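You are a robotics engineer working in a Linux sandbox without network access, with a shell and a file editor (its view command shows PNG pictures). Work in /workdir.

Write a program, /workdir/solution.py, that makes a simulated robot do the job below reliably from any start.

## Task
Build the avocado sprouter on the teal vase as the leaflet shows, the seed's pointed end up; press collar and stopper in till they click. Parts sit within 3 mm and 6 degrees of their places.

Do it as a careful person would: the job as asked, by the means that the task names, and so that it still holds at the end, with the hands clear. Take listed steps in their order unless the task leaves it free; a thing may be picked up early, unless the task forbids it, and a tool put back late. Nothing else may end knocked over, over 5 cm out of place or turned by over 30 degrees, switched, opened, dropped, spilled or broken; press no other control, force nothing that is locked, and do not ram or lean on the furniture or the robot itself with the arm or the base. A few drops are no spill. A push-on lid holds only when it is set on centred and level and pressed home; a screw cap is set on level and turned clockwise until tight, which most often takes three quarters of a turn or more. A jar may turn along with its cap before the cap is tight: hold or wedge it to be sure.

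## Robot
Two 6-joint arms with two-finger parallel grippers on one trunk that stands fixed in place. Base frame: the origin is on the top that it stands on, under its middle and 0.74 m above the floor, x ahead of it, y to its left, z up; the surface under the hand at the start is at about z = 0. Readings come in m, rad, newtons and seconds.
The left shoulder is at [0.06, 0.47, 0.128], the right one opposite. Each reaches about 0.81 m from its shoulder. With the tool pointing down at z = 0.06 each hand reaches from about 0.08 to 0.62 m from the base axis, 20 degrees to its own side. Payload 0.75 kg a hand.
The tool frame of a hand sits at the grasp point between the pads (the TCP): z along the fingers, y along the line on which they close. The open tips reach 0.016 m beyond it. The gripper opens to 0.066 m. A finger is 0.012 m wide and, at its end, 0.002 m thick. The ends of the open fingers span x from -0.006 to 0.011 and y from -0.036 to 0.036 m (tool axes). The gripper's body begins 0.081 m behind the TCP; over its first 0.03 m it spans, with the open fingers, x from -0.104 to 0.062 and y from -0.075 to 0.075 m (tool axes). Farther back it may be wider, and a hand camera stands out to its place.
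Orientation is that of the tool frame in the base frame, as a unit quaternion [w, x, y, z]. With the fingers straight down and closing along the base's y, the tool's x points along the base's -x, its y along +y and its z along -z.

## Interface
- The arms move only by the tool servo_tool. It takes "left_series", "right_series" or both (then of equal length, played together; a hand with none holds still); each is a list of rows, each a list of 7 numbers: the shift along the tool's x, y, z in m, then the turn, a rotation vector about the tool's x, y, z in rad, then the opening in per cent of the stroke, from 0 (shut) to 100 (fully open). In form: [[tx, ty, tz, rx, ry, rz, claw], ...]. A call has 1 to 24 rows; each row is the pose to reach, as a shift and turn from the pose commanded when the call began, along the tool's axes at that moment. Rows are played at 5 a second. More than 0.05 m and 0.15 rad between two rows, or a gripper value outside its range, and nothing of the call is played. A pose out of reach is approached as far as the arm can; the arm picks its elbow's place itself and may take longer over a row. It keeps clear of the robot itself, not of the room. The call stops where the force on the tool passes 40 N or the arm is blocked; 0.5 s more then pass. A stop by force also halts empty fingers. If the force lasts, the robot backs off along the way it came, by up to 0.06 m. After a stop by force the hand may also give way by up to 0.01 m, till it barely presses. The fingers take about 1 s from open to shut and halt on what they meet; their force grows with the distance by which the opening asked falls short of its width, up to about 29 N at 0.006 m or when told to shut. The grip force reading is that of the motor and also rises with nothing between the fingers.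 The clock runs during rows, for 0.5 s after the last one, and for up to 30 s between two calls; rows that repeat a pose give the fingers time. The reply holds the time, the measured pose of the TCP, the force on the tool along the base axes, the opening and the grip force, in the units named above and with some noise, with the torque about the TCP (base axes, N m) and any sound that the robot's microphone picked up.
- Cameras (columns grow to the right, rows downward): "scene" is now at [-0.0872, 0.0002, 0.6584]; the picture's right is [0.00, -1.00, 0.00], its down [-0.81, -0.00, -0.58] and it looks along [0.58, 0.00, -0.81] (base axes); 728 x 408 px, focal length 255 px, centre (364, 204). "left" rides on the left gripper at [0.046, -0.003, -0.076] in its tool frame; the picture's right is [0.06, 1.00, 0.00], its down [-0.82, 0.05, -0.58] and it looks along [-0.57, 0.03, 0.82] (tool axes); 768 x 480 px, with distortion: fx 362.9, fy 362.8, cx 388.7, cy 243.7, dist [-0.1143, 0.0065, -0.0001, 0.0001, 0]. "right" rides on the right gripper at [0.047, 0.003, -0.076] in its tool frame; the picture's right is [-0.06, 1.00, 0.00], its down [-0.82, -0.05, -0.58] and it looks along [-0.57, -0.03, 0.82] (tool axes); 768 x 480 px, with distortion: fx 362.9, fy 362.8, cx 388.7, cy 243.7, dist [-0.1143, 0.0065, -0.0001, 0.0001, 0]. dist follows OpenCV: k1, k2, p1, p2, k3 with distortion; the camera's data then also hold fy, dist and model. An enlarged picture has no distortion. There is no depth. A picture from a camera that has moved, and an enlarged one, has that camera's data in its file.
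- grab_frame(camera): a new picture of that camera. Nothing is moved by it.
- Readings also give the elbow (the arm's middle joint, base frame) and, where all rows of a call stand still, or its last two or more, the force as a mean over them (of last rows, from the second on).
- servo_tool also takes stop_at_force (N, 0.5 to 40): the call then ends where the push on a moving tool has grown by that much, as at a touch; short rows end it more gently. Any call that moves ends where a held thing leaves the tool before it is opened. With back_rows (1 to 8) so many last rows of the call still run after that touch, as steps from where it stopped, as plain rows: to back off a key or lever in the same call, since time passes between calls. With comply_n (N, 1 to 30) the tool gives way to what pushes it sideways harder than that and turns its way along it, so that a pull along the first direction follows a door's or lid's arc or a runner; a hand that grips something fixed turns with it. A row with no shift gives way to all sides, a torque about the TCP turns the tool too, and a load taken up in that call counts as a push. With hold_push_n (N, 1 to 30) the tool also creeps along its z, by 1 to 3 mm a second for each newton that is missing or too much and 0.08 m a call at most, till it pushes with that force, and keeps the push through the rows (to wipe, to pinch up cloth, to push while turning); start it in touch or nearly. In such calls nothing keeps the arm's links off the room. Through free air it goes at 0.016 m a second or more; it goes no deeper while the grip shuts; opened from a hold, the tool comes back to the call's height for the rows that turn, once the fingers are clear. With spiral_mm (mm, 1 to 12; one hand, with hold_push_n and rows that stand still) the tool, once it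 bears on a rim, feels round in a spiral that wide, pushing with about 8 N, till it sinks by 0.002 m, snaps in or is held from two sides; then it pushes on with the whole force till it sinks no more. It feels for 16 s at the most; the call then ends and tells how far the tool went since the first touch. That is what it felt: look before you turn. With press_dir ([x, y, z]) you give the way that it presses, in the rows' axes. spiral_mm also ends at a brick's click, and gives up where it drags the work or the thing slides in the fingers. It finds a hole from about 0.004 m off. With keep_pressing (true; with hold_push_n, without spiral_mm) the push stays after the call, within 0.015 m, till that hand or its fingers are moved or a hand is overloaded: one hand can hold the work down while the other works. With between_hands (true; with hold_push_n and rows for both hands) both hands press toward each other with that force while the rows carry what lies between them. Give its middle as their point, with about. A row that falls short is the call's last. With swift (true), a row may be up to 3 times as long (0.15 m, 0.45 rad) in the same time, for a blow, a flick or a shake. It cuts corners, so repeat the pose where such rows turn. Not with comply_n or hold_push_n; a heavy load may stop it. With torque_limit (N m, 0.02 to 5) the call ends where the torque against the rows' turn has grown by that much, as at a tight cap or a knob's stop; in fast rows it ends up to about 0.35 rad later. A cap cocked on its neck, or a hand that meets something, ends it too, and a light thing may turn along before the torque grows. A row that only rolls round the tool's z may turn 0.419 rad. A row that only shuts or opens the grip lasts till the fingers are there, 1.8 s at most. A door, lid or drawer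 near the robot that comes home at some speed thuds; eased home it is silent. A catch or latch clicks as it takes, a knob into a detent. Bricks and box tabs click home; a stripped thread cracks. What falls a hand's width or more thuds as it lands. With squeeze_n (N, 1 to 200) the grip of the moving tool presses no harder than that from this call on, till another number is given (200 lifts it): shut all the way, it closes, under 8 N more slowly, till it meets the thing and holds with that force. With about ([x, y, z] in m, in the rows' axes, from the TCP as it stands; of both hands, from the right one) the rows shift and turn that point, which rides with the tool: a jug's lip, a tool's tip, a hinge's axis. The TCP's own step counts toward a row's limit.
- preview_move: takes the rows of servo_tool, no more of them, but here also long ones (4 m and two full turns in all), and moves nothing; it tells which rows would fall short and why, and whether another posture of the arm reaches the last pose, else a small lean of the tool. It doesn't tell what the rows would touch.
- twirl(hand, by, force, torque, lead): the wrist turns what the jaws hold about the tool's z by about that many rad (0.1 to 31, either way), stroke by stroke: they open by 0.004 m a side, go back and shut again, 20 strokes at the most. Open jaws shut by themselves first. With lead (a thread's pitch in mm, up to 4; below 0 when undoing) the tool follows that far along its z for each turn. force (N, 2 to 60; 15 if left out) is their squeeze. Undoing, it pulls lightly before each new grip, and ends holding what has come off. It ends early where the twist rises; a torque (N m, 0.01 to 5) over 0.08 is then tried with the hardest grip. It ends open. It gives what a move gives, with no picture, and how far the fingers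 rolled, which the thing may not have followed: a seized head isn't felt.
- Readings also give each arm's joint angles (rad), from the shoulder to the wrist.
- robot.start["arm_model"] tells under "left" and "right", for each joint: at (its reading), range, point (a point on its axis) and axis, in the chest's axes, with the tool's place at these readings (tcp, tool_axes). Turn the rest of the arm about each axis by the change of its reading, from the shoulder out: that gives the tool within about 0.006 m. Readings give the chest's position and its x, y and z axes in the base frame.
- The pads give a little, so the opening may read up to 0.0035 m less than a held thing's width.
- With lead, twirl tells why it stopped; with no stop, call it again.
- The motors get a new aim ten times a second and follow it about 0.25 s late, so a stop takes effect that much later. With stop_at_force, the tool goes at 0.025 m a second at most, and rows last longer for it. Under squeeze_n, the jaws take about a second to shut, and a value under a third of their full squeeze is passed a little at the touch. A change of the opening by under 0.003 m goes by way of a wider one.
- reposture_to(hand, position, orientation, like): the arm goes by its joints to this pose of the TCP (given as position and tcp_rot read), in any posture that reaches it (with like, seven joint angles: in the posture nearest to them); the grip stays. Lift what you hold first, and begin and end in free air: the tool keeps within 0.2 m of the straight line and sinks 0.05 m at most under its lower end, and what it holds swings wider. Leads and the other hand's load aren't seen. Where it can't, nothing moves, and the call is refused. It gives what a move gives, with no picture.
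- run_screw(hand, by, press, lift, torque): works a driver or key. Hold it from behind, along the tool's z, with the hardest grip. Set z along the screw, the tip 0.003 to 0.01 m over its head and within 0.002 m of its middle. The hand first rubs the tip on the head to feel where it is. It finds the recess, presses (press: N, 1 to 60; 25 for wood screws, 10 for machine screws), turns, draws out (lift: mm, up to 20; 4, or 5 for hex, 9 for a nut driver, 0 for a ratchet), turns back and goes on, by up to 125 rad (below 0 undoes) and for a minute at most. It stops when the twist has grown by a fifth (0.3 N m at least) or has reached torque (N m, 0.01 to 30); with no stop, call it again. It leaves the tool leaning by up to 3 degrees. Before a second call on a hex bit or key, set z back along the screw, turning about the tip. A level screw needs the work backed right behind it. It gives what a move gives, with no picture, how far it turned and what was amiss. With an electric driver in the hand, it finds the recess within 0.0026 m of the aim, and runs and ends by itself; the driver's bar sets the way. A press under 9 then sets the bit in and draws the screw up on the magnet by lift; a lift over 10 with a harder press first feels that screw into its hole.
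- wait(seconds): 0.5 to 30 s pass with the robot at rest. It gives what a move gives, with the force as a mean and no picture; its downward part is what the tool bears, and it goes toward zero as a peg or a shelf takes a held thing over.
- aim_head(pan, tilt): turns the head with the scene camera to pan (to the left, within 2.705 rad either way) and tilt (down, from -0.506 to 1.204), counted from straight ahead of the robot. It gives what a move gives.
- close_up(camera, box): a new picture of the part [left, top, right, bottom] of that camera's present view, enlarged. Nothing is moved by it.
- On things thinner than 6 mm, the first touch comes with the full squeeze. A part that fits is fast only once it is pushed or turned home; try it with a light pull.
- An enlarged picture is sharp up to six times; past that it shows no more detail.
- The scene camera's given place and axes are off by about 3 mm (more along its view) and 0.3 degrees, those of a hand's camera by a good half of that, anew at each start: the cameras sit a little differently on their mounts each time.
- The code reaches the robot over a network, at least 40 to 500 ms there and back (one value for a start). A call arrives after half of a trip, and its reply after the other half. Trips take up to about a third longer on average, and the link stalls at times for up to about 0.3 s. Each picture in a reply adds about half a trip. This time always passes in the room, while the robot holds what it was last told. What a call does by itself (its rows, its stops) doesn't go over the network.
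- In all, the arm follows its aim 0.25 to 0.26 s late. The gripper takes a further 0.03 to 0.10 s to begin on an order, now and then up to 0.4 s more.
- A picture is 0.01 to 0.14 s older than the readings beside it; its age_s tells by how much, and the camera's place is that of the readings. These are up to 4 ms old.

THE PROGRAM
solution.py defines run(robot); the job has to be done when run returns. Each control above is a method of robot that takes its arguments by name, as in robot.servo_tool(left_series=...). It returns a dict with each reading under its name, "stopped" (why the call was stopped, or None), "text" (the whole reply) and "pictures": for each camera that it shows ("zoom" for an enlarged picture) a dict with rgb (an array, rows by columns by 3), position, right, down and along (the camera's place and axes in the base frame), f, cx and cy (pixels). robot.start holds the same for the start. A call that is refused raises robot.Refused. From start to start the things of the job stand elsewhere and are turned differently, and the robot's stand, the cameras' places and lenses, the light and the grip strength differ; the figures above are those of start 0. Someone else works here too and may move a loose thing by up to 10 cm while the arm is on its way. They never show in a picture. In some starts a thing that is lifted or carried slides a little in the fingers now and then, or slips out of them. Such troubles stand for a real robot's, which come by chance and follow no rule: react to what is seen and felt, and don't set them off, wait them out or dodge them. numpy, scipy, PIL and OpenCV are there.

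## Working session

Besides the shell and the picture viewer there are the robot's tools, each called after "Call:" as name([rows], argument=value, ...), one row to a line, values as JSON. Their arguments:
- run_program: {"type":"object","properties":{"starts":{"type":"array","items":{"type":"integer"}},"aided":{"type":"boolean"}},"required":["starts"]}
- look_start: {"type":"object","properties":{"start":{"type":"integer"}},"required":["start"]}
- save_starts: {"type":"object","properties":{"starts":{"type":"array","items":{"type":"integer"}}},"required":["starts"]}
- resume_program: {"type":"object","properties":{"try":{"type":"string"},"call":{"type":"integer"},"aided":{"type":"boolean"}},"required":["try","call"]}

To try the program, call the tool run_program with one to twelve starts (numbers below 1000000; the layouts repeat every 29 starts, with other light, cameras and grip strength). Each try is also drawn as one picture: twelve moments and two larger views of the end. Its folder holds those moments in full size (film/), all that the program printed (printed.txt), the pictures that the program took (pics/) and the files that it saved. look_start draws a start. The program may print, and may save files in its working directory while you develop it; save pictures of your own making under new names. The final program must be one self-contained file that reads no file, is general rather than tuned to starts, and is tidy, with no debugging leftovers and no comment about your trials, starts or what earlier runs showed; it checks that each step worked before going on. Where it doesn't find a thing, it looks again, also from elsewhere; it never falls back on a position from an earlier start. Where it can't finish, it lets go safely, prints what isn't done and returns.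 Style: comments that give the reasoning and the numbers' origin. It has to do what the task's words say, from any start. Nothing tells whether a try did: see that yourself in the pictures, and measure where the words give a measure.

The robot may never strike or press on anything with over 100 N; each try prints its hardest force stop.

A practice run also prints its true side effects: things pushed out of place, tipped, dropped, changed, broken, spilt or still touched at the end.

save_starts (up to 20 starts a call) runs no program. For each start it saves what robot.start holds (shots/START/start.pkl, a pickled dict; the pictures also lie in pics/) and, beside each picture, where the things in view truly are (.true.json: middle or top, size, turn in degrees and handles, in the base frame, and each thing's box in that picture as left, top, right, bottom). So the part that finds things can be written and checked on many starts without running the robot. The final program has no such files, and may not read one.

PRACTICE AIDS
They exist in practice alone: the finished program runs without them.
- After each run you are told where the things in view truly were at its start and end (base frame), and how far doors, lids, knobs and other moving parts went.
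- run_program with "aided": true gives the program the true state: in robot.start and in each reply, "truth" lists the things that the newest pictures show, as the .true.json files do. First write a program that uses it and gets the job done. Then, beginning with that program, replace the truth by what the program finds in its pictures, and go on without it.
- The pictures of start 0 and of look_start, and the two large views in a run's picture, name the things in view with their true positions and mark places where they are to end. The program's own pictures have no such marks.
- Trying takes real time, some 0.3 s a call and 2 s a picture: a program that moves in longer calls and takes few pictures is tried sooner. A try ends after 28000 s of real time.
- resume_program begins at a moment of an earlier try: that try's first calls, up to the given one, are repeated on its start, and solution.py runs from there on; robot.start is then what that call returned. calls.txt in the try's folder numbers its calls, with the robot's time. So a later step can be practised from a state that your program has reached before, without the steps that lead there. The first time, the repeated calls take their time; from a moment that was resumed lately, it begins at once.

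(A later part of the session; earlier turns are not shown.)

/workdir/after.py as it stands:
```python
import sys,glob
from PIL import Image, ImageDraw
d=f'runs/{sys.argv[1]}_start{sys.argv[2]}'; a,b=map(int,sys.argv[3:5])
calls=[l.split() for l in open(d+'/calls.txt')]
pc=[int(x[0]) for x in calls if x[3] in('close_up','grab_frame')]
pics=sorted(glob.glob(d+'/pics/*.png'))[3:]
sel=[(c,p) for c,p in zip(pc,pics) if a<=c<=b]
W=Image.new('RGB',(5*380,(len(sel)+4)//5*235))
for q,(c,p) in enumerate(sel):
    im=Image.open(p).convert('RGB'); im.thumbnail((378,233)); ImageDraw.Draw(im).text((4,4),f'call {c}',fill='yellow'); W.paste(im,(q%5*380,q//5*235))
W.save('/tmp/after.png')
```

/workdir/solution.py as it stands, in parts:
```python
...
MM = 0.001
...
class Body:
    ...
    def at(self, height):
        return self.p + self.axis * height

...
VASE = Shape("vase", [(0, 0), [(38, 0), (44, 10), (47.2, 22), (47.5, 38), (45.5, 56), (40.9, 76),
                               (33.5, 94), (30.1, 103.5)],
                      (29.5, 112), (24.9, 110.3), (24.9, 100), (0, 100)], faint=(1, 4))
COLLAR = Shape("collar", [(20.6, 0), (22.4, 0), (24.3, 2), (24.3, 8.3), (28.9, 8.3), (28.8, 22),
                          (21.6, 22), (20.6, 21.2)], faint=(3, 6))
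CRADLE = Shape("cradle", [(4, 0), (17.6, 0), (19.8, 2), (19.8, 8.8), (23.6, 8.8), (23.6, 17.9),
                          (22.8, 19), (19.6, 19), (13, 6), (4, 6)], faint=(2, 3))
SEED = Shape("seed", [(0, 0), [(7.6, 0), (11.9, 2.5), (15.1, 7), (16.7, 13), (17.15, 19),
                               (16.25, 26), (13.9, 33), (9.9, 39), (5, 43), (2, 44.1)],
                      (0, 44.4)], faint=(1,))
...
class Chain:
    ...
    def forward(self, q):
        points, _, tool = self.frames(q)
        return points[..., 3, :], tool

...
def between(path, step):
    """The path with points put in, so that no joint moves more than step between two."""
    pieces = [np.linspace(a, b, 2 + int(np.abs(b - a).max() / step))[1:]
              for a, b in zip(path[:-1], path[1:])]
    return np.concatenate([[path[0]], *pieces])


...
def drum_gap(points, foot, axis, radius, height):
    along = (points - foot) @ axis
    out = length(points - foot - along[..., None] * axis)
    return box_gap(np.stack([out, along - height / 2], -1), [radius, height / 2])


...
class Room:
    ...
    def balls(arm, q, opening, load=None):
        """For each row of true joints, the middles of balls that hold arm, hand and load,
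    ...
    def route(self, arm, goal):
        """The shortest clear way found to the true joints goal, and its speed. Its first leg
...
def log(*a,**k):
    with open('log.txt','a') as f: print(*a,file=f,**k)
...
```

```bash
cd /workdir && ls runs/063_start218 | head -80 | tr '\n' ' '; echo; grep -v '^     q' runs/063_start218/log.txt | sed -n '/\[138\]/,/\[238\]/p' | cut -c1-230
```

```text
big_139827950209712.npy big_139827950210192.npy big_139827950210768.npy big_139827950212880.npy big_139827950213264.npy big_139827950215472.npy big_139827950215856.npy big_139827950217488.npy big_139827950218256.npy big_139827950219600.npy big_139827950371344.npy big_139828293786608.npy calls.txt dbg_013_find.jpg dbg_013_find.pkl dbg_014_find.jpg dbg_014_find.pkl dbg_015_find.jpg dbg_015_find.pkl dbg_016_find.jpg dbg_016_find.pkl dbg_017_find.jpg dbg_017_find.pkl dbg_018_find.jpg dbg_018_find.pkl dbg_064_standoff.jpg dbg_064_standoff.pkl dbg_072_load.jpg dbg_072_load.pkl dbg_075_load.jpg dbg_075_load.pkl dbg_075_seat.jpg dbg_075_seat.pkl dbg_081_load.jpg dbg_081_load.pkl dbg_081_seat.jpg dbg_081_seat.pkl dbg_096_seat.jpg dbg_096_seat.pkl dbg_096_set.jpg dbg_096_set.pkl dbg_108_standoff.jpg dbg_108_standoff.pkl dbg_117_load.jpg dbg_117_load.pkl dbg_120_load.jpg dbg_120_load.pkl dbg_120_seat.jpg dbg_120_seat.pkl dbg_126_load.jpg dbg_126_load.pkl dbg_126_seat.jpg dbg_126_seat.pkl dbg_136_seat.jpg dbg_136_seat.pkl dbg_136_set.jpg dbg_136_set.pkl dbg_148_standoff.jpg dbg_148_standoff.pkl dbg_157_load.jpg dbg_157_load.pkl dbg_160_load.jpg dbg_160_load.pkl dbg_160_seat.jpg dbg_160_seat.pkl dbg_167_load.jpg dbg_167_load.pkl dbg_167_seat.jpg dbg_167_seat.pkl dbg_175_load.jpg dbg_175_load.pkl dbg_175_seat.jpg dbg_175_seat.pkl dbg_186_seat.jpg dbg_186_seat.pkl dbg_186_set.jpg dbg_186_set.pkl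 dbg_198_standoff.jpg dbg_198_standoff.pkl dbg_213_load.jpg 
[138] seed left 0.67 pitch 18 [0.376 0.059 0.122]
  route left 0.1 0.025 1 3 3
  confirm vase zoom_on 0.71
  confirm seed look_at 0.98
  confirm dome zoom_on 0.5
  confirm stopper zoom_on 0.87
learn left 0.93 33 moved [-0.   0.1  0. ] [-0.01 -0.    0.02] rms 0.24 0.36
    seed [0.87, 0.56, 0.81, 0.83, 0.55, 0.94]
  standoff [ 0.7 -0.3 -0.3] [-0.   -0.01  1.  ] 0.94 | mine [ 123.5 -118.    21.7] 0.6
  arrive [ 0.1 -2.   2.5]
    nudge [ 0.   1.6 -1.9] err [-0.1 -2.3  2.3] want [ 0.   0.   5.3  1.2 -0.1] got [ 0.2 -0.1 -0.5 -1.9 -3. ] F [-0.3 -0.3  1.7]
    nudge [ 0.1  2.1 -2.2] err [ 0.6 -0.6 -0.9] want [0.  0.  5.8 2.2 2. ] got [-0.2 -0.1 10.   5.2 -7.3] F [ 0.9 -4.9  1.4]
    nudge [-0.3  0.7  0.1] err [ 0.4  0.  -0.5] want [ 0.   0.   0.  -1.   3.7] got [ 0.   0.4 -0.2  1.1  3.8] F [-0.3 -3.8  0.1]
  width 0.0304
      refit 0.9 0.93
  load [-0.   0.6  0.2] [ 0. -0. -0.] 0.9 0.0304 | mine [ 124.9 -119.2   35.4] 0.4
  direct 0.5
  route left 0.1 0.025 1 3 3
      refit 0.84 0.89
  load [-0.1 -0.   0.2] [ 0.   0.1 -0. ] 0.84 0.0303 | mine [382.5  57.2 171.7] 0.9
      refit 0.87 0.87
  seat cradle [375.6  59.6  -0.8] 0.87 [ 0.  -0.  -0.1] 0.76 | mine [375.8  59.4 125.4] 0.1
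    nudge [-0.6  0.1 -6.8] err [-1.   0.2  1.1] want [  0.    0.   22.8  -1.4 -23.1] got [ -2.5  -3.5  24.6   1.4 -22. ] F [ 5.6 -7.2  0.2]
    nudge [ 0.6 -0.1 -2.5] err [0.9 0.  1.2] want [  0.    0.    9.2   2.3 -12.4] got [ -0.2  -4.6  13.9   6.3 -20.1] F [ 6.4 -8.2  1.4]
    nudge [ 0.9 -0.8 -6.4] err [1.  0.4 0.9] want [  0.    0.   23.3   2.  -31.3] got [  0.1  -0.2  20.9   7.1 -29.8] F [ 2.8 -2.3  2.4]
      refit 0.9 0.93
  load [ 0.3 -0.  -0.2] [ 0.   0.9 -0. ] 0.9 0.0303 | mine [375.8  60.8 164.7] 0.2
      refit 0.79 0.81
  seat cradle [375.7  59.8  -0.5] 0.79 [ 0. -0. -0.] 0.66 | mine [375.9  59.6 125.7] 0.1
  peck seed 0.0006 0.0011
   lower [-0.   1.2 16.3] tilt 0.3 push -0.1 1
    nudge [ 0.  -0.6 -3. ] err [-0.4 -0.   1.7] want [  0.    0.   10.9  -1.2 -14.6] got [-1.4 -0.2  5.1  0.4 -7.1] F [ 2.1 -2.7  1. ]
   lower [-0.4  0.6 15. ] tilt 0.3 push -1.0 1
    nudge [ 0.2 -0.3 -3. ] err [-0.1 -0.5 -2.5] want [  0.    0.   10.8   0.4 -13.9] got [ -0.2  -0.1  19.9  -0.4 -26.3] F [ 2.5 -4.1  1.2]
   lower [-0.3 -0.3  9.5] tilt 0.6 push -0.8 1
    nudge [ 0.1  0.1 -3. ] err [ 0.  -0.2  1.2] want [  0.    0.   10.5   1.3 -12.2] got [ 0.1  0.1  6.3  0.6 -7.9] F [ 3.2 -3.7  1. ]
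   lower [-0.1 -0.3  7.7] tilt 0.6 push -1.0 1
    nudge [ 0.1  0.1 -3. ] err [-0.3 -0.4  0. ] want [  0.    0.   10.5   1.1 -12. ] got [ -0.6   0.3  10.    0.1 -12. ] F [ 3.3 -3.3  1.5]
   lower [-0.4 -0.5  4.7] tilt 0.7 push -0.5 1
    nudge [ 0.2  0.3 -3. ] err [ 0.2 -0.5  1.5] want [  0.    0.   10.5   1.9 -12.1] got [ 0.1  0.1  5.7  0.6 -8.8] F [ 3.1 -3.7  2.6]
   lower [ 0.  -0.8  3.2] tilt 0.9 push 0.0 1
    nudge [-0.   0.4 -3. ] err [-0.7  0.5 -0.6] want [  0.    0.   10.3   1.5 -10.9] got [  0.1  -1.3  13.8   0.  -11.4] F [ 2.3 -3.2  1.8]
   lower [-0.7  0.1 -0.4] tilt 0.9 push -0.2 1
      refit 0.89 0.88
  load [ 0.1  0.  -0.1] [-0.   0.2  0. ] 0.89 0.0303 | mine [374.8  60.1 147.8] 0.6
      refit 0.82 0.84
  seat cradle [375.8  60.   -0.1] 0.82 [ 0.1 -0.1 -0. ] 0.83 | mine [376.   59.8 126.1] 0.0
  resight [-0.7  0.1  3.6] [-1.1  0.2  3. ]
    nudge [ 0.4  0.2 -0.6] err [-0.4 -0.1 -0. ] want [ 0.   0.   2.1  2.1 -3. ] got [ 0.1  0.   2.   0.  -2. ] F [ 1.8 -2.2  0.9]
    nudge [ 0.4  0.1 -0.2] err [ 1.9  0.3 -0.4] want [ 0.   0.   1.   1.9 -1.8] got [ 0.7 -0.1  4.   9.1 -9.6] F [ 2.6 -4.   2. ]
    nudge [-1.2 -0.1  0.2] err [ 1.   0.2 -0.4] want [ 0.   0.   0.  -5.3  2.6] got [ 0.2 -0.2  0.8 -1.1 -0. ] F [ 2.3 -2.   0. ]
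    nudge [-0.8 -0.2  0.2] err [-2.   0.3 -1.1] want [ 0.   0.   0.  -3.5  1.4] got [-1.1  0.3  0.3 -7.8  7.7] F [ 0.8 -1.  -1.4]
    nudge [ 1.  -0.3  1. ] err [-0.6  0.6 -1. ] want [ 0.   0.   0.   3.3 -4.1] got [ 0.4 -0.2  0.4  1.6 -0.5] F [ 0.1  1.1 -0.4]
    nudge [ 0.7 -0.6  1. ] err [ 0.1 -0.2 -0.7] want [ 0.   0.   0.   1.2 -4. ] got [-0.1  0.4 -0.4  1.3 -4.5] F [ 1.7 -1.9  0.9]
   lower [-0.5  0.5  1. ] tilt 1.0 push -1.1 1
    nudge [ 0.2 -0.2 -1.2] err [ 0.1  0.3 -0.3] want [ 0.   0.   4.7  0.5 -7.2] got [-0.2 -0.1  5.9  2.6 -7.9] F [ 2.9 -3.9  3.5]
   lower [-0.1  0.5 -0.5] tilt 1.1 push 0.6 1
      refit 0.8 0.81
  seat cradle [375.8  59.7  -0.5] 0.8 [ 0.1 -0.1 -0.1] 0.79 | mine [376.1  59.5 125.6] 0.0
      refit 0.94 0.92
  set [-0.3  0.5 -0.2] [-0. -0.] 0.99 | mine [375.8  60.  144.1] 0.0
  route left 0.1 0.025 1 3 1
  confirm vase zoom_on 0.73
  confirm dome zoom_on 0.57
  confirm stopper zoom_on 0.84
  direct 0.81
[188] dome left 0.81 pitch 25 [0.376 0.06  0.125]
  route left 0.1 0.025 1 3 10
  confirm vase zoom_on 0.78
  confirm dome zoom_on 0.59
  confirm stopper zoom_on 0.85
learn left 0.0 0 
    dome [0.62, 0.14, 0.2, 0.36, 0.16, 0.33, 0.63]
  standoff [0.7 0.6 0.2] [-0.  0.  1.] 0.63 | mine [421.7 -56.7  41.4] 0.3
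    nudge [ 0.4 -0.4 -2.3] err [ 0.1 -0.9  2.5] want [  0.    0.    9.    2.6 -13. ] got [ 0.2  0.3  0.1 -0.6 -7.2] F [-1.9  2.1  0.2]
    nudge [-0.   0.6 -2.5] err [ 1.5 -0.9  0.5] want [ 0.   0.   8.3  2.5 -7. ] got [  0.2   0.7   7.7   7.7 -14.4] F [ 1.6 -3.5  2.7]
  arrive [ 0.2 -0.8  3.1]
    nudge [-0.2  0.7 -2.4] err [ 0.6 -1.   2.5] want [ 0.   0.   7.8  2.  -6.2] got [ 0.3  0.2 -0.   0.5 -2.6] F [-2.4  3.9  0.2]
    nudge [-0.5  0.9 -2.4] err [ 0.9 -0.2  0.4] want [ 0.   0.   7.4  0.8 -3.9] got [ 1.3  1.5  3.4 -0.3 -3.1] F [-6.4  9.4 -0.2]
    nudge [-0.8  0.4 -0.9] err [ 1.  -0.8  0.8] want [ 0.   0.   2.  -2.9  1. ] got [-0.1  0.8 -0.7  0.6 -1.7] F [ 1.2 -2.   1.8]
    nudge [-0.9  0.7 -0.9] err [-0.9  1.  -1.6] want [ 0.   0.   1.3 -3.2  3.6] got [ 0.2 -0.2  5.2 -5.5  5.2] F [-2.2  3.6 -0.3]
    nudge [ 0.4 -0.6  0.9] err [ 0.1 -0.9 -2.7] want [ 0.   0.   0.   1.  -3.7] got [  0.1   2.6   2.6  -0.3 -12.3] F [ 1.6 -3.7  1.6]
    nudge [0.  0.5 2.3] err [-0.8  1.9 -1.8] want [ 0.   0.  -8.7 -0.3 12.9] got [ 0.3 -0.5 -3.7 -0.3 17.1] F [-5.5  8.8 -1.2]
    nudge [ 0.6 -1.3  1.9] err [ 0.7 -0.6  1.7] want [ 0.   0.  -5.2 -0.8 -0.7] got [ -0.4   1.2 -12.5   1.8   3.8] F [-5.7  9.5 -0.5]
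  width 0.0525
      refit 0.56 0.56
  load [-0.2  0.4 -0. ] [-0.1  0.1  0. ] 0.56 0.0525 | mine [421.5 -57.2  54.8] 0.4
  direct 0.28
  route left 0 0.025 10 3 1
[215]    heard pop stopped None
      refit 0.61 0.61
  load [-0.1  0.   0.1] [-0.   0.1  0. ] 0.61 0.0525 | mine [362.1  84.6 260.8] 1.2
      refit 0.66 0.67
  seat cradle [375.7  59.9   0.3] 0.66 [-0. -0.  0.] 0.61 | mine [375.6  59.8 126.5] 0.0
    nudge [ 0.3 -1.5 -1.9] err [-0.3 -0.3  2.2] want [  0.    0.    8.   -3.5 -13.8] got [-1.9  0.4  0.  -0.8 -6.4] F [ 1.9 -1.9  2.1]
    nudge [ 0.3 -0.1 -2.1] err [ 0.  -0.4  1.2] want [ 0.   0.   7.3  0.4 -8.4] got [-0.1 -0.6  4.7 -0.6 -7.3] F [ 2.3 -1.2  1.5]
      refit 0.6 0.59
  load [ 0.1 -0.  -0. ] [ 0.1  0.  -0. ] 0.6 0.0525 | mine [375.8  57.8 183.3] 0.4
      refit 0.68 0.69
  seat cradle [375.8  60.    0.1] 0.68 [-0. -0. -0.] 0.61 | mine [375.8  60.  126.3] 0.0
      refit 0.86 0.69
  seed check [-1.  2.  0.] [ 0.6 -0.4] 0.86
  peck dome 0.0006 0.0011
    nudge [-0.1  1.9 -3. ] err [ 0.3 -0.  -1.1] want [ 0.   0.   8.3  4.9 -2.7] got [-0.4  1.1 10.5  7.  -6.1] F [ 1.4 -2.1  1.3]
    nudge [-0.2  0.3  0.1] err [-0.6  0.9 -0.7] want [0.  0.  0.  0.3 1.7] got [ 0.2 -0.8  1.7  0.3  4.8] F [ 0.   0.4 -0.6]
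    nudge [ 0.3 -0.4  0.4] err [ 0.3  0.5 -0.5] want [ 0.   0.   0.  -0.2 -2. ] got [-0.  -0.   0.6  2.2 -1.7] F [ 0.3 -0.6  1. ]
    nudge [-0.  -0.4  0.5] err [ 1.2 -0.7 -0.5] want [ 0.   0.   0.  -1.4 -1.4] got [ 0.4  0.4  1.2 -0.2 -8.5] F [ 0.4 -1.4 -0.4]
    nudge [-0.9  0.3  0.6] err [ 0.4  0.1 -0.8] want [ 0.   0.   0.  -2.5  3.3] got [ 0.1 -0.3  0.7 -1.1  1.7] F [ 1.1 -1.5  0.2]
   lower [ 0.8 -0.   5.2] tilt 0.9 push -1.8 0
    nudge [-0.4  0.  -3. ] err [-1.5 -0.4 -1.6] want [  0.    0.   10.3  -1.6 -10.8] got [ -0.3   0.5  14.3  -7.6 -12.5] F [ 2.1 -4.5  0.9]
   lower [-1.1 -0.4  0.6] tilt 1.0 push -1.1 0
   lower [-0.  -0.   6.6] tilt 1.0 push -1.1 0
    nudge [ 0.  0. -3.] err [-0.3  0.4 -0.5] want [  0.    0.   10.6  -0.4 -12.5] got [  0.4  -0.9  13.4  -1.2 -13.5] F [ 0.9 -2.5  2.6]
   lower [-0.3  0.4  3.1] tilt 1.0 push 0.0 0
    nudge [ 0.1 -0.2 -3. ] err [ 0.2 -0.2  1.8] want [  0.    0.   11.   -0.7 -14.2] got [-0.3 -0.1  5.   0.5 -8.2] F [ 1.8 -1.   1.4]
   lower [0.1 0.  1.9] tilt 0.8 push -0.6 0
    nudge [-0.  -0.  -1.9] err [0.  0.1 0.4] want [ 0.   0.   6.7 -0.5 -8. ] got [ 0.3  0.3  4.8 -0.7 -5.6] F [ 2.4 -3.7  2.8]
   lower [0.1 0.1 0.4] tilt 0.8 push 0.0 0
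[233]    heard snap stopped None
      refit 0.67 0.68
  seat cradle [376.   59.7  -0. ] 0.67 [-0.2 -0.1 -0. ] 0.65 | mine [375.7  59.6 126.1] 0.0
      refit 0.61 0.61
  set [-1.   0.2 -0.2] [ 0.1 -0. ] 0.59 | mine [374.7  59.8 166.7] 0.1
      refit 0.77 0.58
  seed check [-1.   1.6 -1. ] [ 0.2 -0.1] 0.79
  route left 0.1 0.025 1 3 1
  confirm vase zoom_on 0.73
  confirm stopper zoom_on 0.82
  direct 4.83
[238] stopper right 2.16 pitch 10 [0.24 0.   0.  ]
```

```bash
cd /workdir && grep -n 'DEBUG' src/*.py | cut -c1-260
```

```text
src/30_fit.py:126:    log("      refit", round(found.score, 2), round(rival.score, 2))  # DEBUG
src/40_arm.py:292:        before = self.tip(), self.read  # DEBUG
src/40_arm.py:294:        log("    nudge", np.round(shift / MM, 1), "err", np.round((self.tip() - before[0] - shift) / MM, 1), "want", np.round(miss[:5] * 1e3, 1), "got", np.round((self.read - before[1])[:5] * 1e3, 1), "F", self.force)  # DEBUG
src/40_arm.py:317:        log("fingers", self.side, np.round(fingers.p / MM, 1), fingers.score)  # DEBUG
src/50_calib.py:63:        keep("chart", plan, bare)  # DEBUG
src/50_calib.py:190:        keep("learn", arm.side, view, arm.mount, arm.remount)  # DEBUG
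src/50_calib.py:200:        log("learn", arm.side, round(alike, 2), len(ties[0]) if ties else 0, end=" ")  # DEBUG
src/50_calib.py:202:            log()  # DEBUG
src/50_calib.py:215:            log("DROP", np.round(gaps, 1), end=" ")  # DEBUG
src/50_calib.py:217:        p0, R0 = arm.camera(view.read)  # DEBUG
src/50_calib.py:218:        log("moved", np.round((p0 - view.p) / MM, 1), np.round(turn_vector(R0 @ view.R.T) / DEG, 2), "rms", np.round(gaps[-1], 2), np.round(max(gaps), 2))  # DEBUG
src/60_room.py:237:                    log("  route", arm.side, stray, margin, len(up), len(across), len(down))  # DEBUG
src/70_survey.py:102:    log("tray", round(best[0], 3))  # DEBUG
src/70_survey.py:127:        log("  spot", shape.name, round(share, 2))  # DEBUG
src/80_scout.py:70:                    log("  confirm", thing.shape.name, enlarge.__name__, round(scores[-1], 2))  # DEBUG
src/80_scout.py:75:                for view, enlarge in cameras:  # DEBUG
src/80_scout.py:76:                    show(view, things, "gone_" + enlarge.__name__)  # DEBUG
src/80_scout.py:95:        log("   ", shape.name, [round(b.score, 2) for b in found])  # DEBUG
src/80_scout.py:111:            log("  perched?", shape.name, round(body.score, 2))  # DEBUG
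src/80_scout.py:126:                show(view, [body], "find")  # DEBUG
src/80_scout.py:128:                    log("  found", shape.name, np.round(body.axis, 2), truth(body))  # DEBUG
src/85_plan.py:132:    log("  direct", round(best(moves).cost, 2))  # DEBUG
src/90_job.py:64:        show(view, [body], "load")  # DEBUG
src/90_job.py:65:        log("  load", np.round((body.within(p, R).middle - arm.load.middle) / MM, 1), np.round(np.cross(arm.load.axis, body.within(p, R).axis) / DEG, 1), round(body.score, 2), arm.width, truth(body))  # DEBUG
src/90_job.py:84:        show(views[-1], [pile], "seat")  # DEBUG
src/90_job.py:90:        log("  seat", member.name, np.round(pile.p / MM, 1), round(pile.score, 2), np.round((found.p - room.bodies[member].p) / MM, 1), round(found.score, 2), truth(found))  # DEBUG
src/90_job.py:100:        log("  seed check", np.round((seed.middle - self.room.seat(SEED).middle) / MM, 1), np.round(seed.axis[:2] / DEG, 1), round(seed.score, 2))  # DEBUG
src/90_job.py:110:        show(view, [body], "set")  # DEBUG
src/90_job.py:111:        log("  set", np.round((body.middle - seat.middle) / MM, 1), np.round(body.axis[:2] / DEG, 1), round(body.score, 2), truth(body))  # DEBUG
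src/90_job.py:126:        else:  # DEBUG
src/90_job.py:127:            note("  NOT SEATED", shape.name)  # DEBUG
src/90_job.py:142:            show(view, [room.bodies[shape]], "standoff")  # DEBUG
src/90_job.py:146:        log("  standoff", np.round((found.middle - body.middle) / MM, 1), np.round(found.axis, 2), round(found.score, 2), truth(found))  # DEBUG
src/90_job.py:154:            note("  regrip")  # DEBUG
src/90_job.py:169:        log("  arrive", np.round((arm.pose[0] - p) / MM, 1))  # DEBUG
src/90_job.py:172:        log("  width", arm.width)  # DEBUG
src/90_job.py:199:            log("   lower", np.round(-miss / MM, 1), "tilt", round(arm.tilt(arm.joints, R) / DEG, 1), "push", round(arm.force[2] - max(friction, 2), 1), self.link.clicks)  # DEBUG
src/90_job.py:229:        log("  peck", seat.shape.name, inward, stir)  # DEBUG
src/90_job.py:233:            before = arm.tip() - seat.p  # DEBUG
src/90_job.py:235:            log("  resight", np.round(before / MM, 1), np.round((arm.tip() - seat.p) / MM, 1))  # DEBUG
src/90_job.py:276:            self.args = arm, seat, R, depth  # DEBUG
src/90_job.py:277:            snapshot(self)  # DEBUG
src/90_job.py:282:            note("  peck failed", shape.name, np.round((arm.tip() - seat.p) / MM, 1))  # DEBUG
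src/90_job.py:317:            note(shape.name, arm.side, round(move.cost, 2), "pitch", round(np.arcsin(move.R[2, 0]) / -DEG), np.round(move.target.p, 3))  # DEBUG
src/90_job.py:350:        for shape in self.room.built:  # DEBUG
src/90_job.py:351:            body = self.scout.on_pile(shape, view)  # DEBUG
src/90_job.py:352:            log("final", shape.name, np.round((body.middle - self.room.seat(shape).middle) / MM, 1), np.round(body.axis[:2] / DEG, 1), round(body.score, 2), truth(body))  # DEBUG
src/90_job.py:368:                snapshot(self)  # DEBUG
src/90_job.py:370:                    note("press")  # DEBUG
src/90_job.py:377:                note("Setback:", setback)  # DEBUG
src/90_job.py:399:    robot = Spy(robot)  # DEBUG
src/90_job.py:401:    robot.job = job  # DEBUG
```

```bash
cd /workdir && python3 after.py 063 218 186 236; grep '^     q' runs/063_start218/log.txt | awk '$2>=186 && $2<=220' | cut -c1-120; sed -n 186,220p runs/063_start218/calls.txt | tr '\n' ';'; ls runs/063_start218/state_* runs/063_start218/film
```

```text
     q 187 [-0.037, -0.449, 0.0, 1.567, 0.028, 1.698, -0.087] [-0.084, -0.483, 0.0, 1.576, 0.087, 1.707, -0.005] [-0.024
     q 189 [1.072, 0.763, 0.0, 0.578, -0.248, 1.449, 0.459] [-0.084, -0.483, 0.0, 1.576, 0.087, 1.707, -0.005] [-0.0248,
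     q 190 [1.072, 0.764, 0.0, 0.576, -0.25, 1.449, 0.459] [-0.084, -0.483, 0.0, 1.576, 0.087, 1.707, -0.005] [-0.0248, 
     q 192 [1.072, 0.764, 0.0, 0.576, -0.25, 1.45, 0.459] [-0.084, -0.483, 0.0, 1.576, 0.087, 1.707, -0.005] [-0.0248, -
     q 194 [1.065, 0.709, 0.0, 0.979, -0.257, 1.101, 0.539] [-0.084, -0.483, 0.0, 1.576, 0.087, 1.707, -0.005] [-0.0248,
     q 195 [1.065, 0.709, 0.0, 0.979, -0.257, 1.101, 0.539] [-0.084, -0.483, 0.0, 1.576, 0.087, 1.707, -0.005] [-0.0248,
     q 197 [1.065, 0.709, 0.0, 0.981, -0.257, 1.101, 0.539] [-0.084, -0.483, 0.0, 1.576, 0.087, 1.707, -0.005] [-0.0248,
     q 199 [1.052, 0.763, 0.0, 0.939, -0.258, 1.082, 0.543] [-0.084, -0.483, 0.0, 1.576, 0.087, 1.707, -0.005] [-0.0248,
     q 200 [1.052, 0.763, 0.0, 0.939, -0.258, 1.075, 0.543] [-0.084, -0.483, 0.0, 1.576, 0.087, 1.707, -0.005] [-0.0248,
     q 201 [1.052, 0.763, 0.0, 0.946, -0.265, 1.061, 0.543] [-0.084, -0.483, 0.0, 1.576, 0.087, 1.707, -0.005] [-0.0248,
     q 202 [1.038, 0.866, 0.0, 0.876, -0.262, 1.031, 0.538] [-0.084, -0.483, 0.0, 1.576, 0.087, 1.707, -0.005] [-0.0248,
     q 203 [1.037, 0.866, 0.0, 0.876, -0.262, 1.028, 0.538] [-0.084, -0.483, 0.0, 1.576, 0.087, 1.707, -0.005] [-0.0248,
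     q 204 [1.037, 0.867, 0.0, 0.88, -0.262, 1.026, 0.538] [-0.084, -0.483, 0.0, 1.576, 0.087, 1.707, -0.005] [-0.0248, 
     q 205 [1.037, 0.867, 0.0, 0.88, -0.262, 1.025, 0.538] [-0.084, -0.483, 0.0, 1.576, 0.087, 1.707, -0.005] [-0.0248, 
     q 206 [1.037, 0.867, 0.0, 0.885, -0.257, 1.03, 0.534] [-0.084, -0.483, 0.0, 1.576, 0.087, 1.707, -0.005] [-0.0248, 
     q 207 [1.037, 0.869, 0.0, 0.888, -0.257, 1.018, 0.536] [-0.084, -0.483, 0.0, 1.576, 0.087, 1.707, -0.005] [-0.0248,
     q 208 [1.037, 0.871, 0.0, 0.883, -0.257, 1.033, 0.531] [-0.084, -0.483, 0.0, 1.576, 0.087, 1.707, -0.005] [-0.0248,
     q 209 [1.037, 0.871, 0.0, 0.871, -0.257, 1.038, 0.538] [-0.084, -0.483, 0.0, 1.576, 0.087, 1.707, -0.005] [-0.0248,
     q 210 [1.037, 0.873, 0.0, 0.864, -0.257, 1.045, 0.534] [-0.084, -0.483, 0.0, 1.576, 0.087, 1.707, -0.005] [-0.0248,
     q 211 [1.037, 0.873, 0.0, 0.82, -0.248, 1.094, 0.522] [-0.084, -0.483, 0.0, 1.576, 0.087, 1.707, -0.005] [-0.0248, 
     q 212 [1.037, 0.873, 0.0, 0.817, -0.243, 1.098, 0.511] [-0.084, -0.483, 0.0, 1.576, 0.087, 1.707, -0.005] [-0.0248,
     q 214 [1.035, 0.726, 0.0, 1.047, -0.251, 1.012, 0.531] [-0.084, -0.483, 0.0, 1.576, 0.087, 1.707, -0.005] [-0.0248,
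     q 215 [0.883, 0.152, 0.0, 1.326, 0.056, 1.227, -0.234] [-0.084, -0.483, 0.0, 1.576, 0.087, 1.707, -0.005] [-0.0248,
     q 216 [0.883, 0.15, 0.0, 1.326, 0.056, 1.227, -0.234] [-0.084, -0.483, 0.0, 1.576, 0.087, 1.707, -0.005] [-0.0248, 
     q 218 [0.892, 0.251, 0.0, 1.312, 0.056, 1.161, -0.236] [-0.084, -0.483, 0.0, 1.576, 0.087, 1.707, -0.005] [-0.0248,
     q 219 [0.894, 0.251, 0.0, 1.312, 0.058, 1.154, -0.234] [-0.084, -0.483, 0.0, 1.576, 0.087, 1.707, -0.005] [-0.0248,
     q 220 [0.894, 0.251, 0.0, 1.318, 0.058, 1.147, -0.234] [-0.084, -0.483, 0.0, 1.576, 0.087, 1.707, -0.005] [-0.0248,
186 346.4 s close_up;187 352.3 s servo_tool;188 352.6 s close_up;189 359.6 s servo_tool;190 360.6 s servo_tool;191 360.9 s close_up;192 362.2 s wait;193 362.4 s grab_frame;194 365.9 s servo_tool;195 367.1 s wait;196 367.3 s grab_frame;197 370.4 s wait;198 370.6 s close_up;199 374.3 s servo_tool;200 375.4 s servo_tool;201 376.8 s servo_tool;202 380.3 s servo_tool;203 381.4 s servo_tool;204 382.6 s servo_tool;205 383.8 s servo_tool;206 384.9 s servo_tool;207 386.0 s servo_tool;208 387.2 s servo_tool;209 388.3 s servo_tool;210 390.1 s servo_tool;211 392.4 s servo_tool;212 393.6 s wait;213 393.9 s close_up;214 396.5 s servo_tool;215 400.9 s servo_tool;216 402.2 s wait;217 402.4 s close_up;218 406.3 s servo_tool;219 407.5 s servo_tool;220 408.6 s servo_tool;runs/063_start218/state_126.pkl
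runs/063_start218/state_136.pkl
runs/063_start218/state_167.pkl
runs/063_start218/state_186.pkl
runs/063_start218/state_223.pkl
runs/063_start218/state_236.pkl
runs/063_start218/state_270.pkl
runs/063_start218/state_296.pkl
runs/063_start218/state_309.pkl
runs/063_start218/state_318.pkl
runs/063_start218/state_54.pkl
runs/063_start218/state_81.pkl
runs/063_start218/state_96.pkl

runs/063_start218/film:
00_0s.png
01_26s.png
02_57s.png
03_88s.png
04_123s.png
05_160s.png
06_201s.png
07_253s.png
08_315s.png
09_396s.png
10_489s.png
11_600s.png
```

View /tmp/after.png

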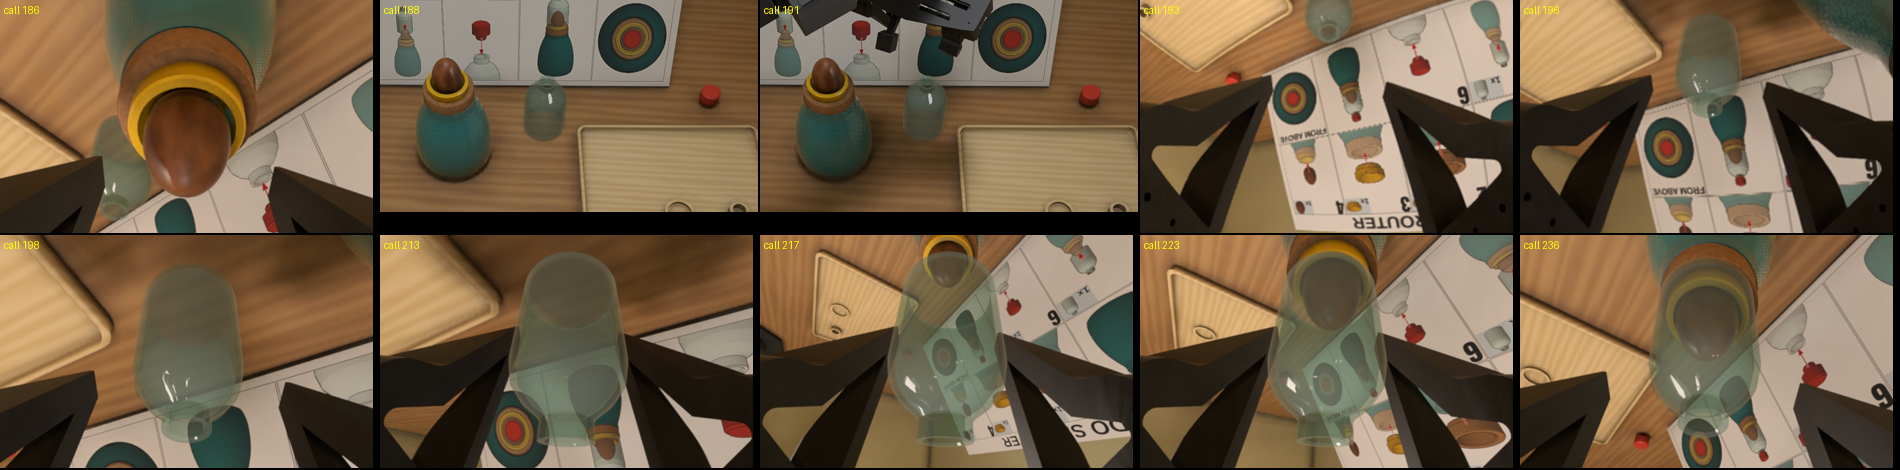

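```bash
cd /workdir && cat > /tmp/ld.py <<'E'
import sys,pickle,numpy as np
sys.path.insert(0,'/workdir')
import solution as S
from solution import *
def load(d,c):
    class U(pickle.Unpickler):
        def persistent_load(s,p): return S.__dict__[p[1]] if p[0]=='g' else None if p[0]=='robot' else np.load(f'/workdir/runs/{d}/{p[1]}')
    return U(open(f'/workdir/runs/{d}/state_{c}.pkl','rb')).load()
def qs(d):
    import re
    out={}
    for l in open(f'/workdir/runs/{d}/log.txt'):
        if l.startswith('     q'):
            m=re.findall(r'\[[^\]]*\]',l); out[int(l.split()[1])]=[np.array(eval(x)) for x in m[:2]]
    return out
S.log=lambda *a,**k: None
E
cat > /tmp/t218.py <<'E'
exec(open('/tmp/ld.py').read())
d='063_start218'; job=load(d,223); room=job.room; arm=job.arms[0]; Q=qs(d)
tq=lambda c:Q[c][0][[0,1,3,4,5,6]]*arm.signs+arm.errors[:6]
def near(q):
    pts,r=room.balls(arm,q,arm.width,arm.load)
    out=[]
    for sh,b in room.bodies.items():
        if sh in (VASE,COLLAR,CRADLE,SEED):
            g=np.min([drum_gap(pts,b.at(lo),b.axis,ra,hi-lo) for ra,lo,hi in sh.drums],0)-r
            k=np.argmin(g); p,R=arm.forward(q)
            out.append((round(g[k]/MM,1),sh.name,np.round(R.T@(pts[k]-p)/MM),round(r[k]/MM)))
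    return min(out,key=lambda x:x[0])
for c in (194,199,202,210,211,214,215): print(c,np.round(arm.forward(tq(c))[0]/MM),near(tq(c)))
arm.read=tq(212)-arm.errors[:6]
a,dn,sp=room.route(arm,tq(215))
print(len(a),len(dn),sp)
arm.read=tq(214)-arm.errors[:6]
a,dn,sp=room.route(arm,tq(215))
print(len(a),len(dn),sp)
for q in between(np.r_[a,dn],0.05): print(np.round(arm.forward(q)[0]/MM),near(q))
E
python3 /tmp/t218.py; python3 -c "
from PIL import Image
im=Image.open('/workdir/runs/063_start218/film/09_396s.png'); print(im.size)"
```

```text
194 [394. -42. 100.] (np.float64(5.5), 'seed', array([ 16.,  38., -92.]), 23)
199 [406. -47.  83.] (np.float64(7.6), 'seed', array([ 16.,  38., -92.]), 23)
202 [421. -57.  45.] (np.float64(3.4), 'vase', array([ 16.,  38., -92.]), 23)
210 [421. -56.  44.] (np.float64(3.3), 'vase', array([ 16.,  38., -92.]), 23)
211 [421. -57.  57.] (np.float64(10.3), 'collar', array([ 16.,  38., -92.]), 23)
214 [407. -34.  71.] (np.float64(-6.7), 'cradle', array([ 16.,  38., -92.]), 23)
215 [361.  85. 263.] (np.float64(52.0), 'seed', array([ -0., -19.,  49.]), 0)
29 1 0.15
17 1 0.15
[407. -34.  71.] (np.float64(-6.7), 'cradle', array([ 16.,  38., -92.]), 23)
[407. -34.  81.] (np.float64(-5.2), 'seed', array([ 16.,  38., -92.]), 23)
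[407. -34.  91.] (np.float64(-5.2), 'seed', array([ 16.,  38., -92.]), 23)
[407. -34. 101.] (np.float64(-2.3), 'seed', array([ 16.,  38., -92.]), 23)
[407. -34. 111.] (np.float64(4.3), 'seed', array([ 16.,  38., -92.]), 23)
[407. -34. 121.] (np.float64(11.2), 'seed', array([ 15.,  36., -65.]), 17)
[407. -34. 131.] (np.float64(15.0), 'seed', array([ 15.,  36., -65.]), 17)
[407. -34. 141.] (np.float64(20.0), 'seed', array([ 22.,  56., -52.]), 0)
[407. -34. 151.] (np.float64(26.9), 'seed', array([ 22.,  56., -52.]), 0)
[407. -34. 161.] (np.float64(32.8), 'seed', array([ 20.,  50., -38.]), 0)
[407. -34. 171.] (np.float64(38.9), 'vase', array([35., 20., 33.]), 0)
[407. -34. 176.] (np.float64(41.1), 'vase', array([35., 20., 33.]), 0)
[407. -34. 181.] (np.float64(43.6), 'vase', array([35., 20., 33.]), 0)
[407. -34. 186.] (np.float64(45.5), 'collar', array([35., 20., 33.]), 0)
[407. -34. 191.] (np.float64(47.4), 'collar', array([35., 20., 33.]), 0)
[407. -34. 196.] (np.float64(49.9), 'collar', array([35., 20., 33.]), 0)
[407. -34. 201.] (np.float64(52.1), 'cradle', array([35., 20., 33.]), 0)
[407. -34. 201.] (np.float64(52.1), 'cradle', array([35., 20., 33.]), 0)
[406. -28. 206.] (np.float64(49.0), 'seed', array([35., 20., 33.]), 0)
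[405. -21. 212.] (np.float64(43.1), 'seed', array([35., 20., 33.]), 0)
[404. -15. 218.] (np.float64(37.4), 'seed', array([35., 20., 33.]), 0)
[402.  -8. 223.] (np.float64(32.6), 'seed', array([35., 20., 33.]), 0)
[400.  -1. 228.] (np.float64(29.2), 'seed', array([35., 20., 33.]), 0)
[398.   6. 232.] (np.float64(27.5), 'seed', array([35., 20., 33.]), 0)
[396.  13. 237.] (np.float64(27.9), 'seed', array([35., 20., 33.]), 0)
[393.  21. 241.] (np.float64(30.0), 'seed', array([42.,  1., 30.]), 0)
[390.  28. 245.] (np.float64(33.5), 'seed', array([35., 20., 33.]), 0)
[387.  36. 248.] (np.float64(37.0), 'seed', array([35., 20., 33.]), 0)
[383.  44. 252.] (np.float64(40.2), 'seed', array([35., 20., 33.]), 0)
[379.  52. 255.] (np.float64(43.2), 'seed', array([42.,  1., 30.]), 0)
[375.  60. 257.] (np.float64(46.8), 'seed', array([42.,  1., 30.]), 0)
[371.  69. 260.] (np.float64(48.2), 'seed', array([-8.,  0., 52.]), 0)
[366.  77. 262.] (np.float64(50.2), 'seed', array([ -0., -19.,  49.]), 0)
[361.  85. 263.] (np.float64(52.0), 'seed', array([ -0., -19.,  49.]), 0)
[361.  85. 263.] (np.float64(52.0), 'seed', array([ -0., -19.,  49.]), 0)
(640, 400)
```

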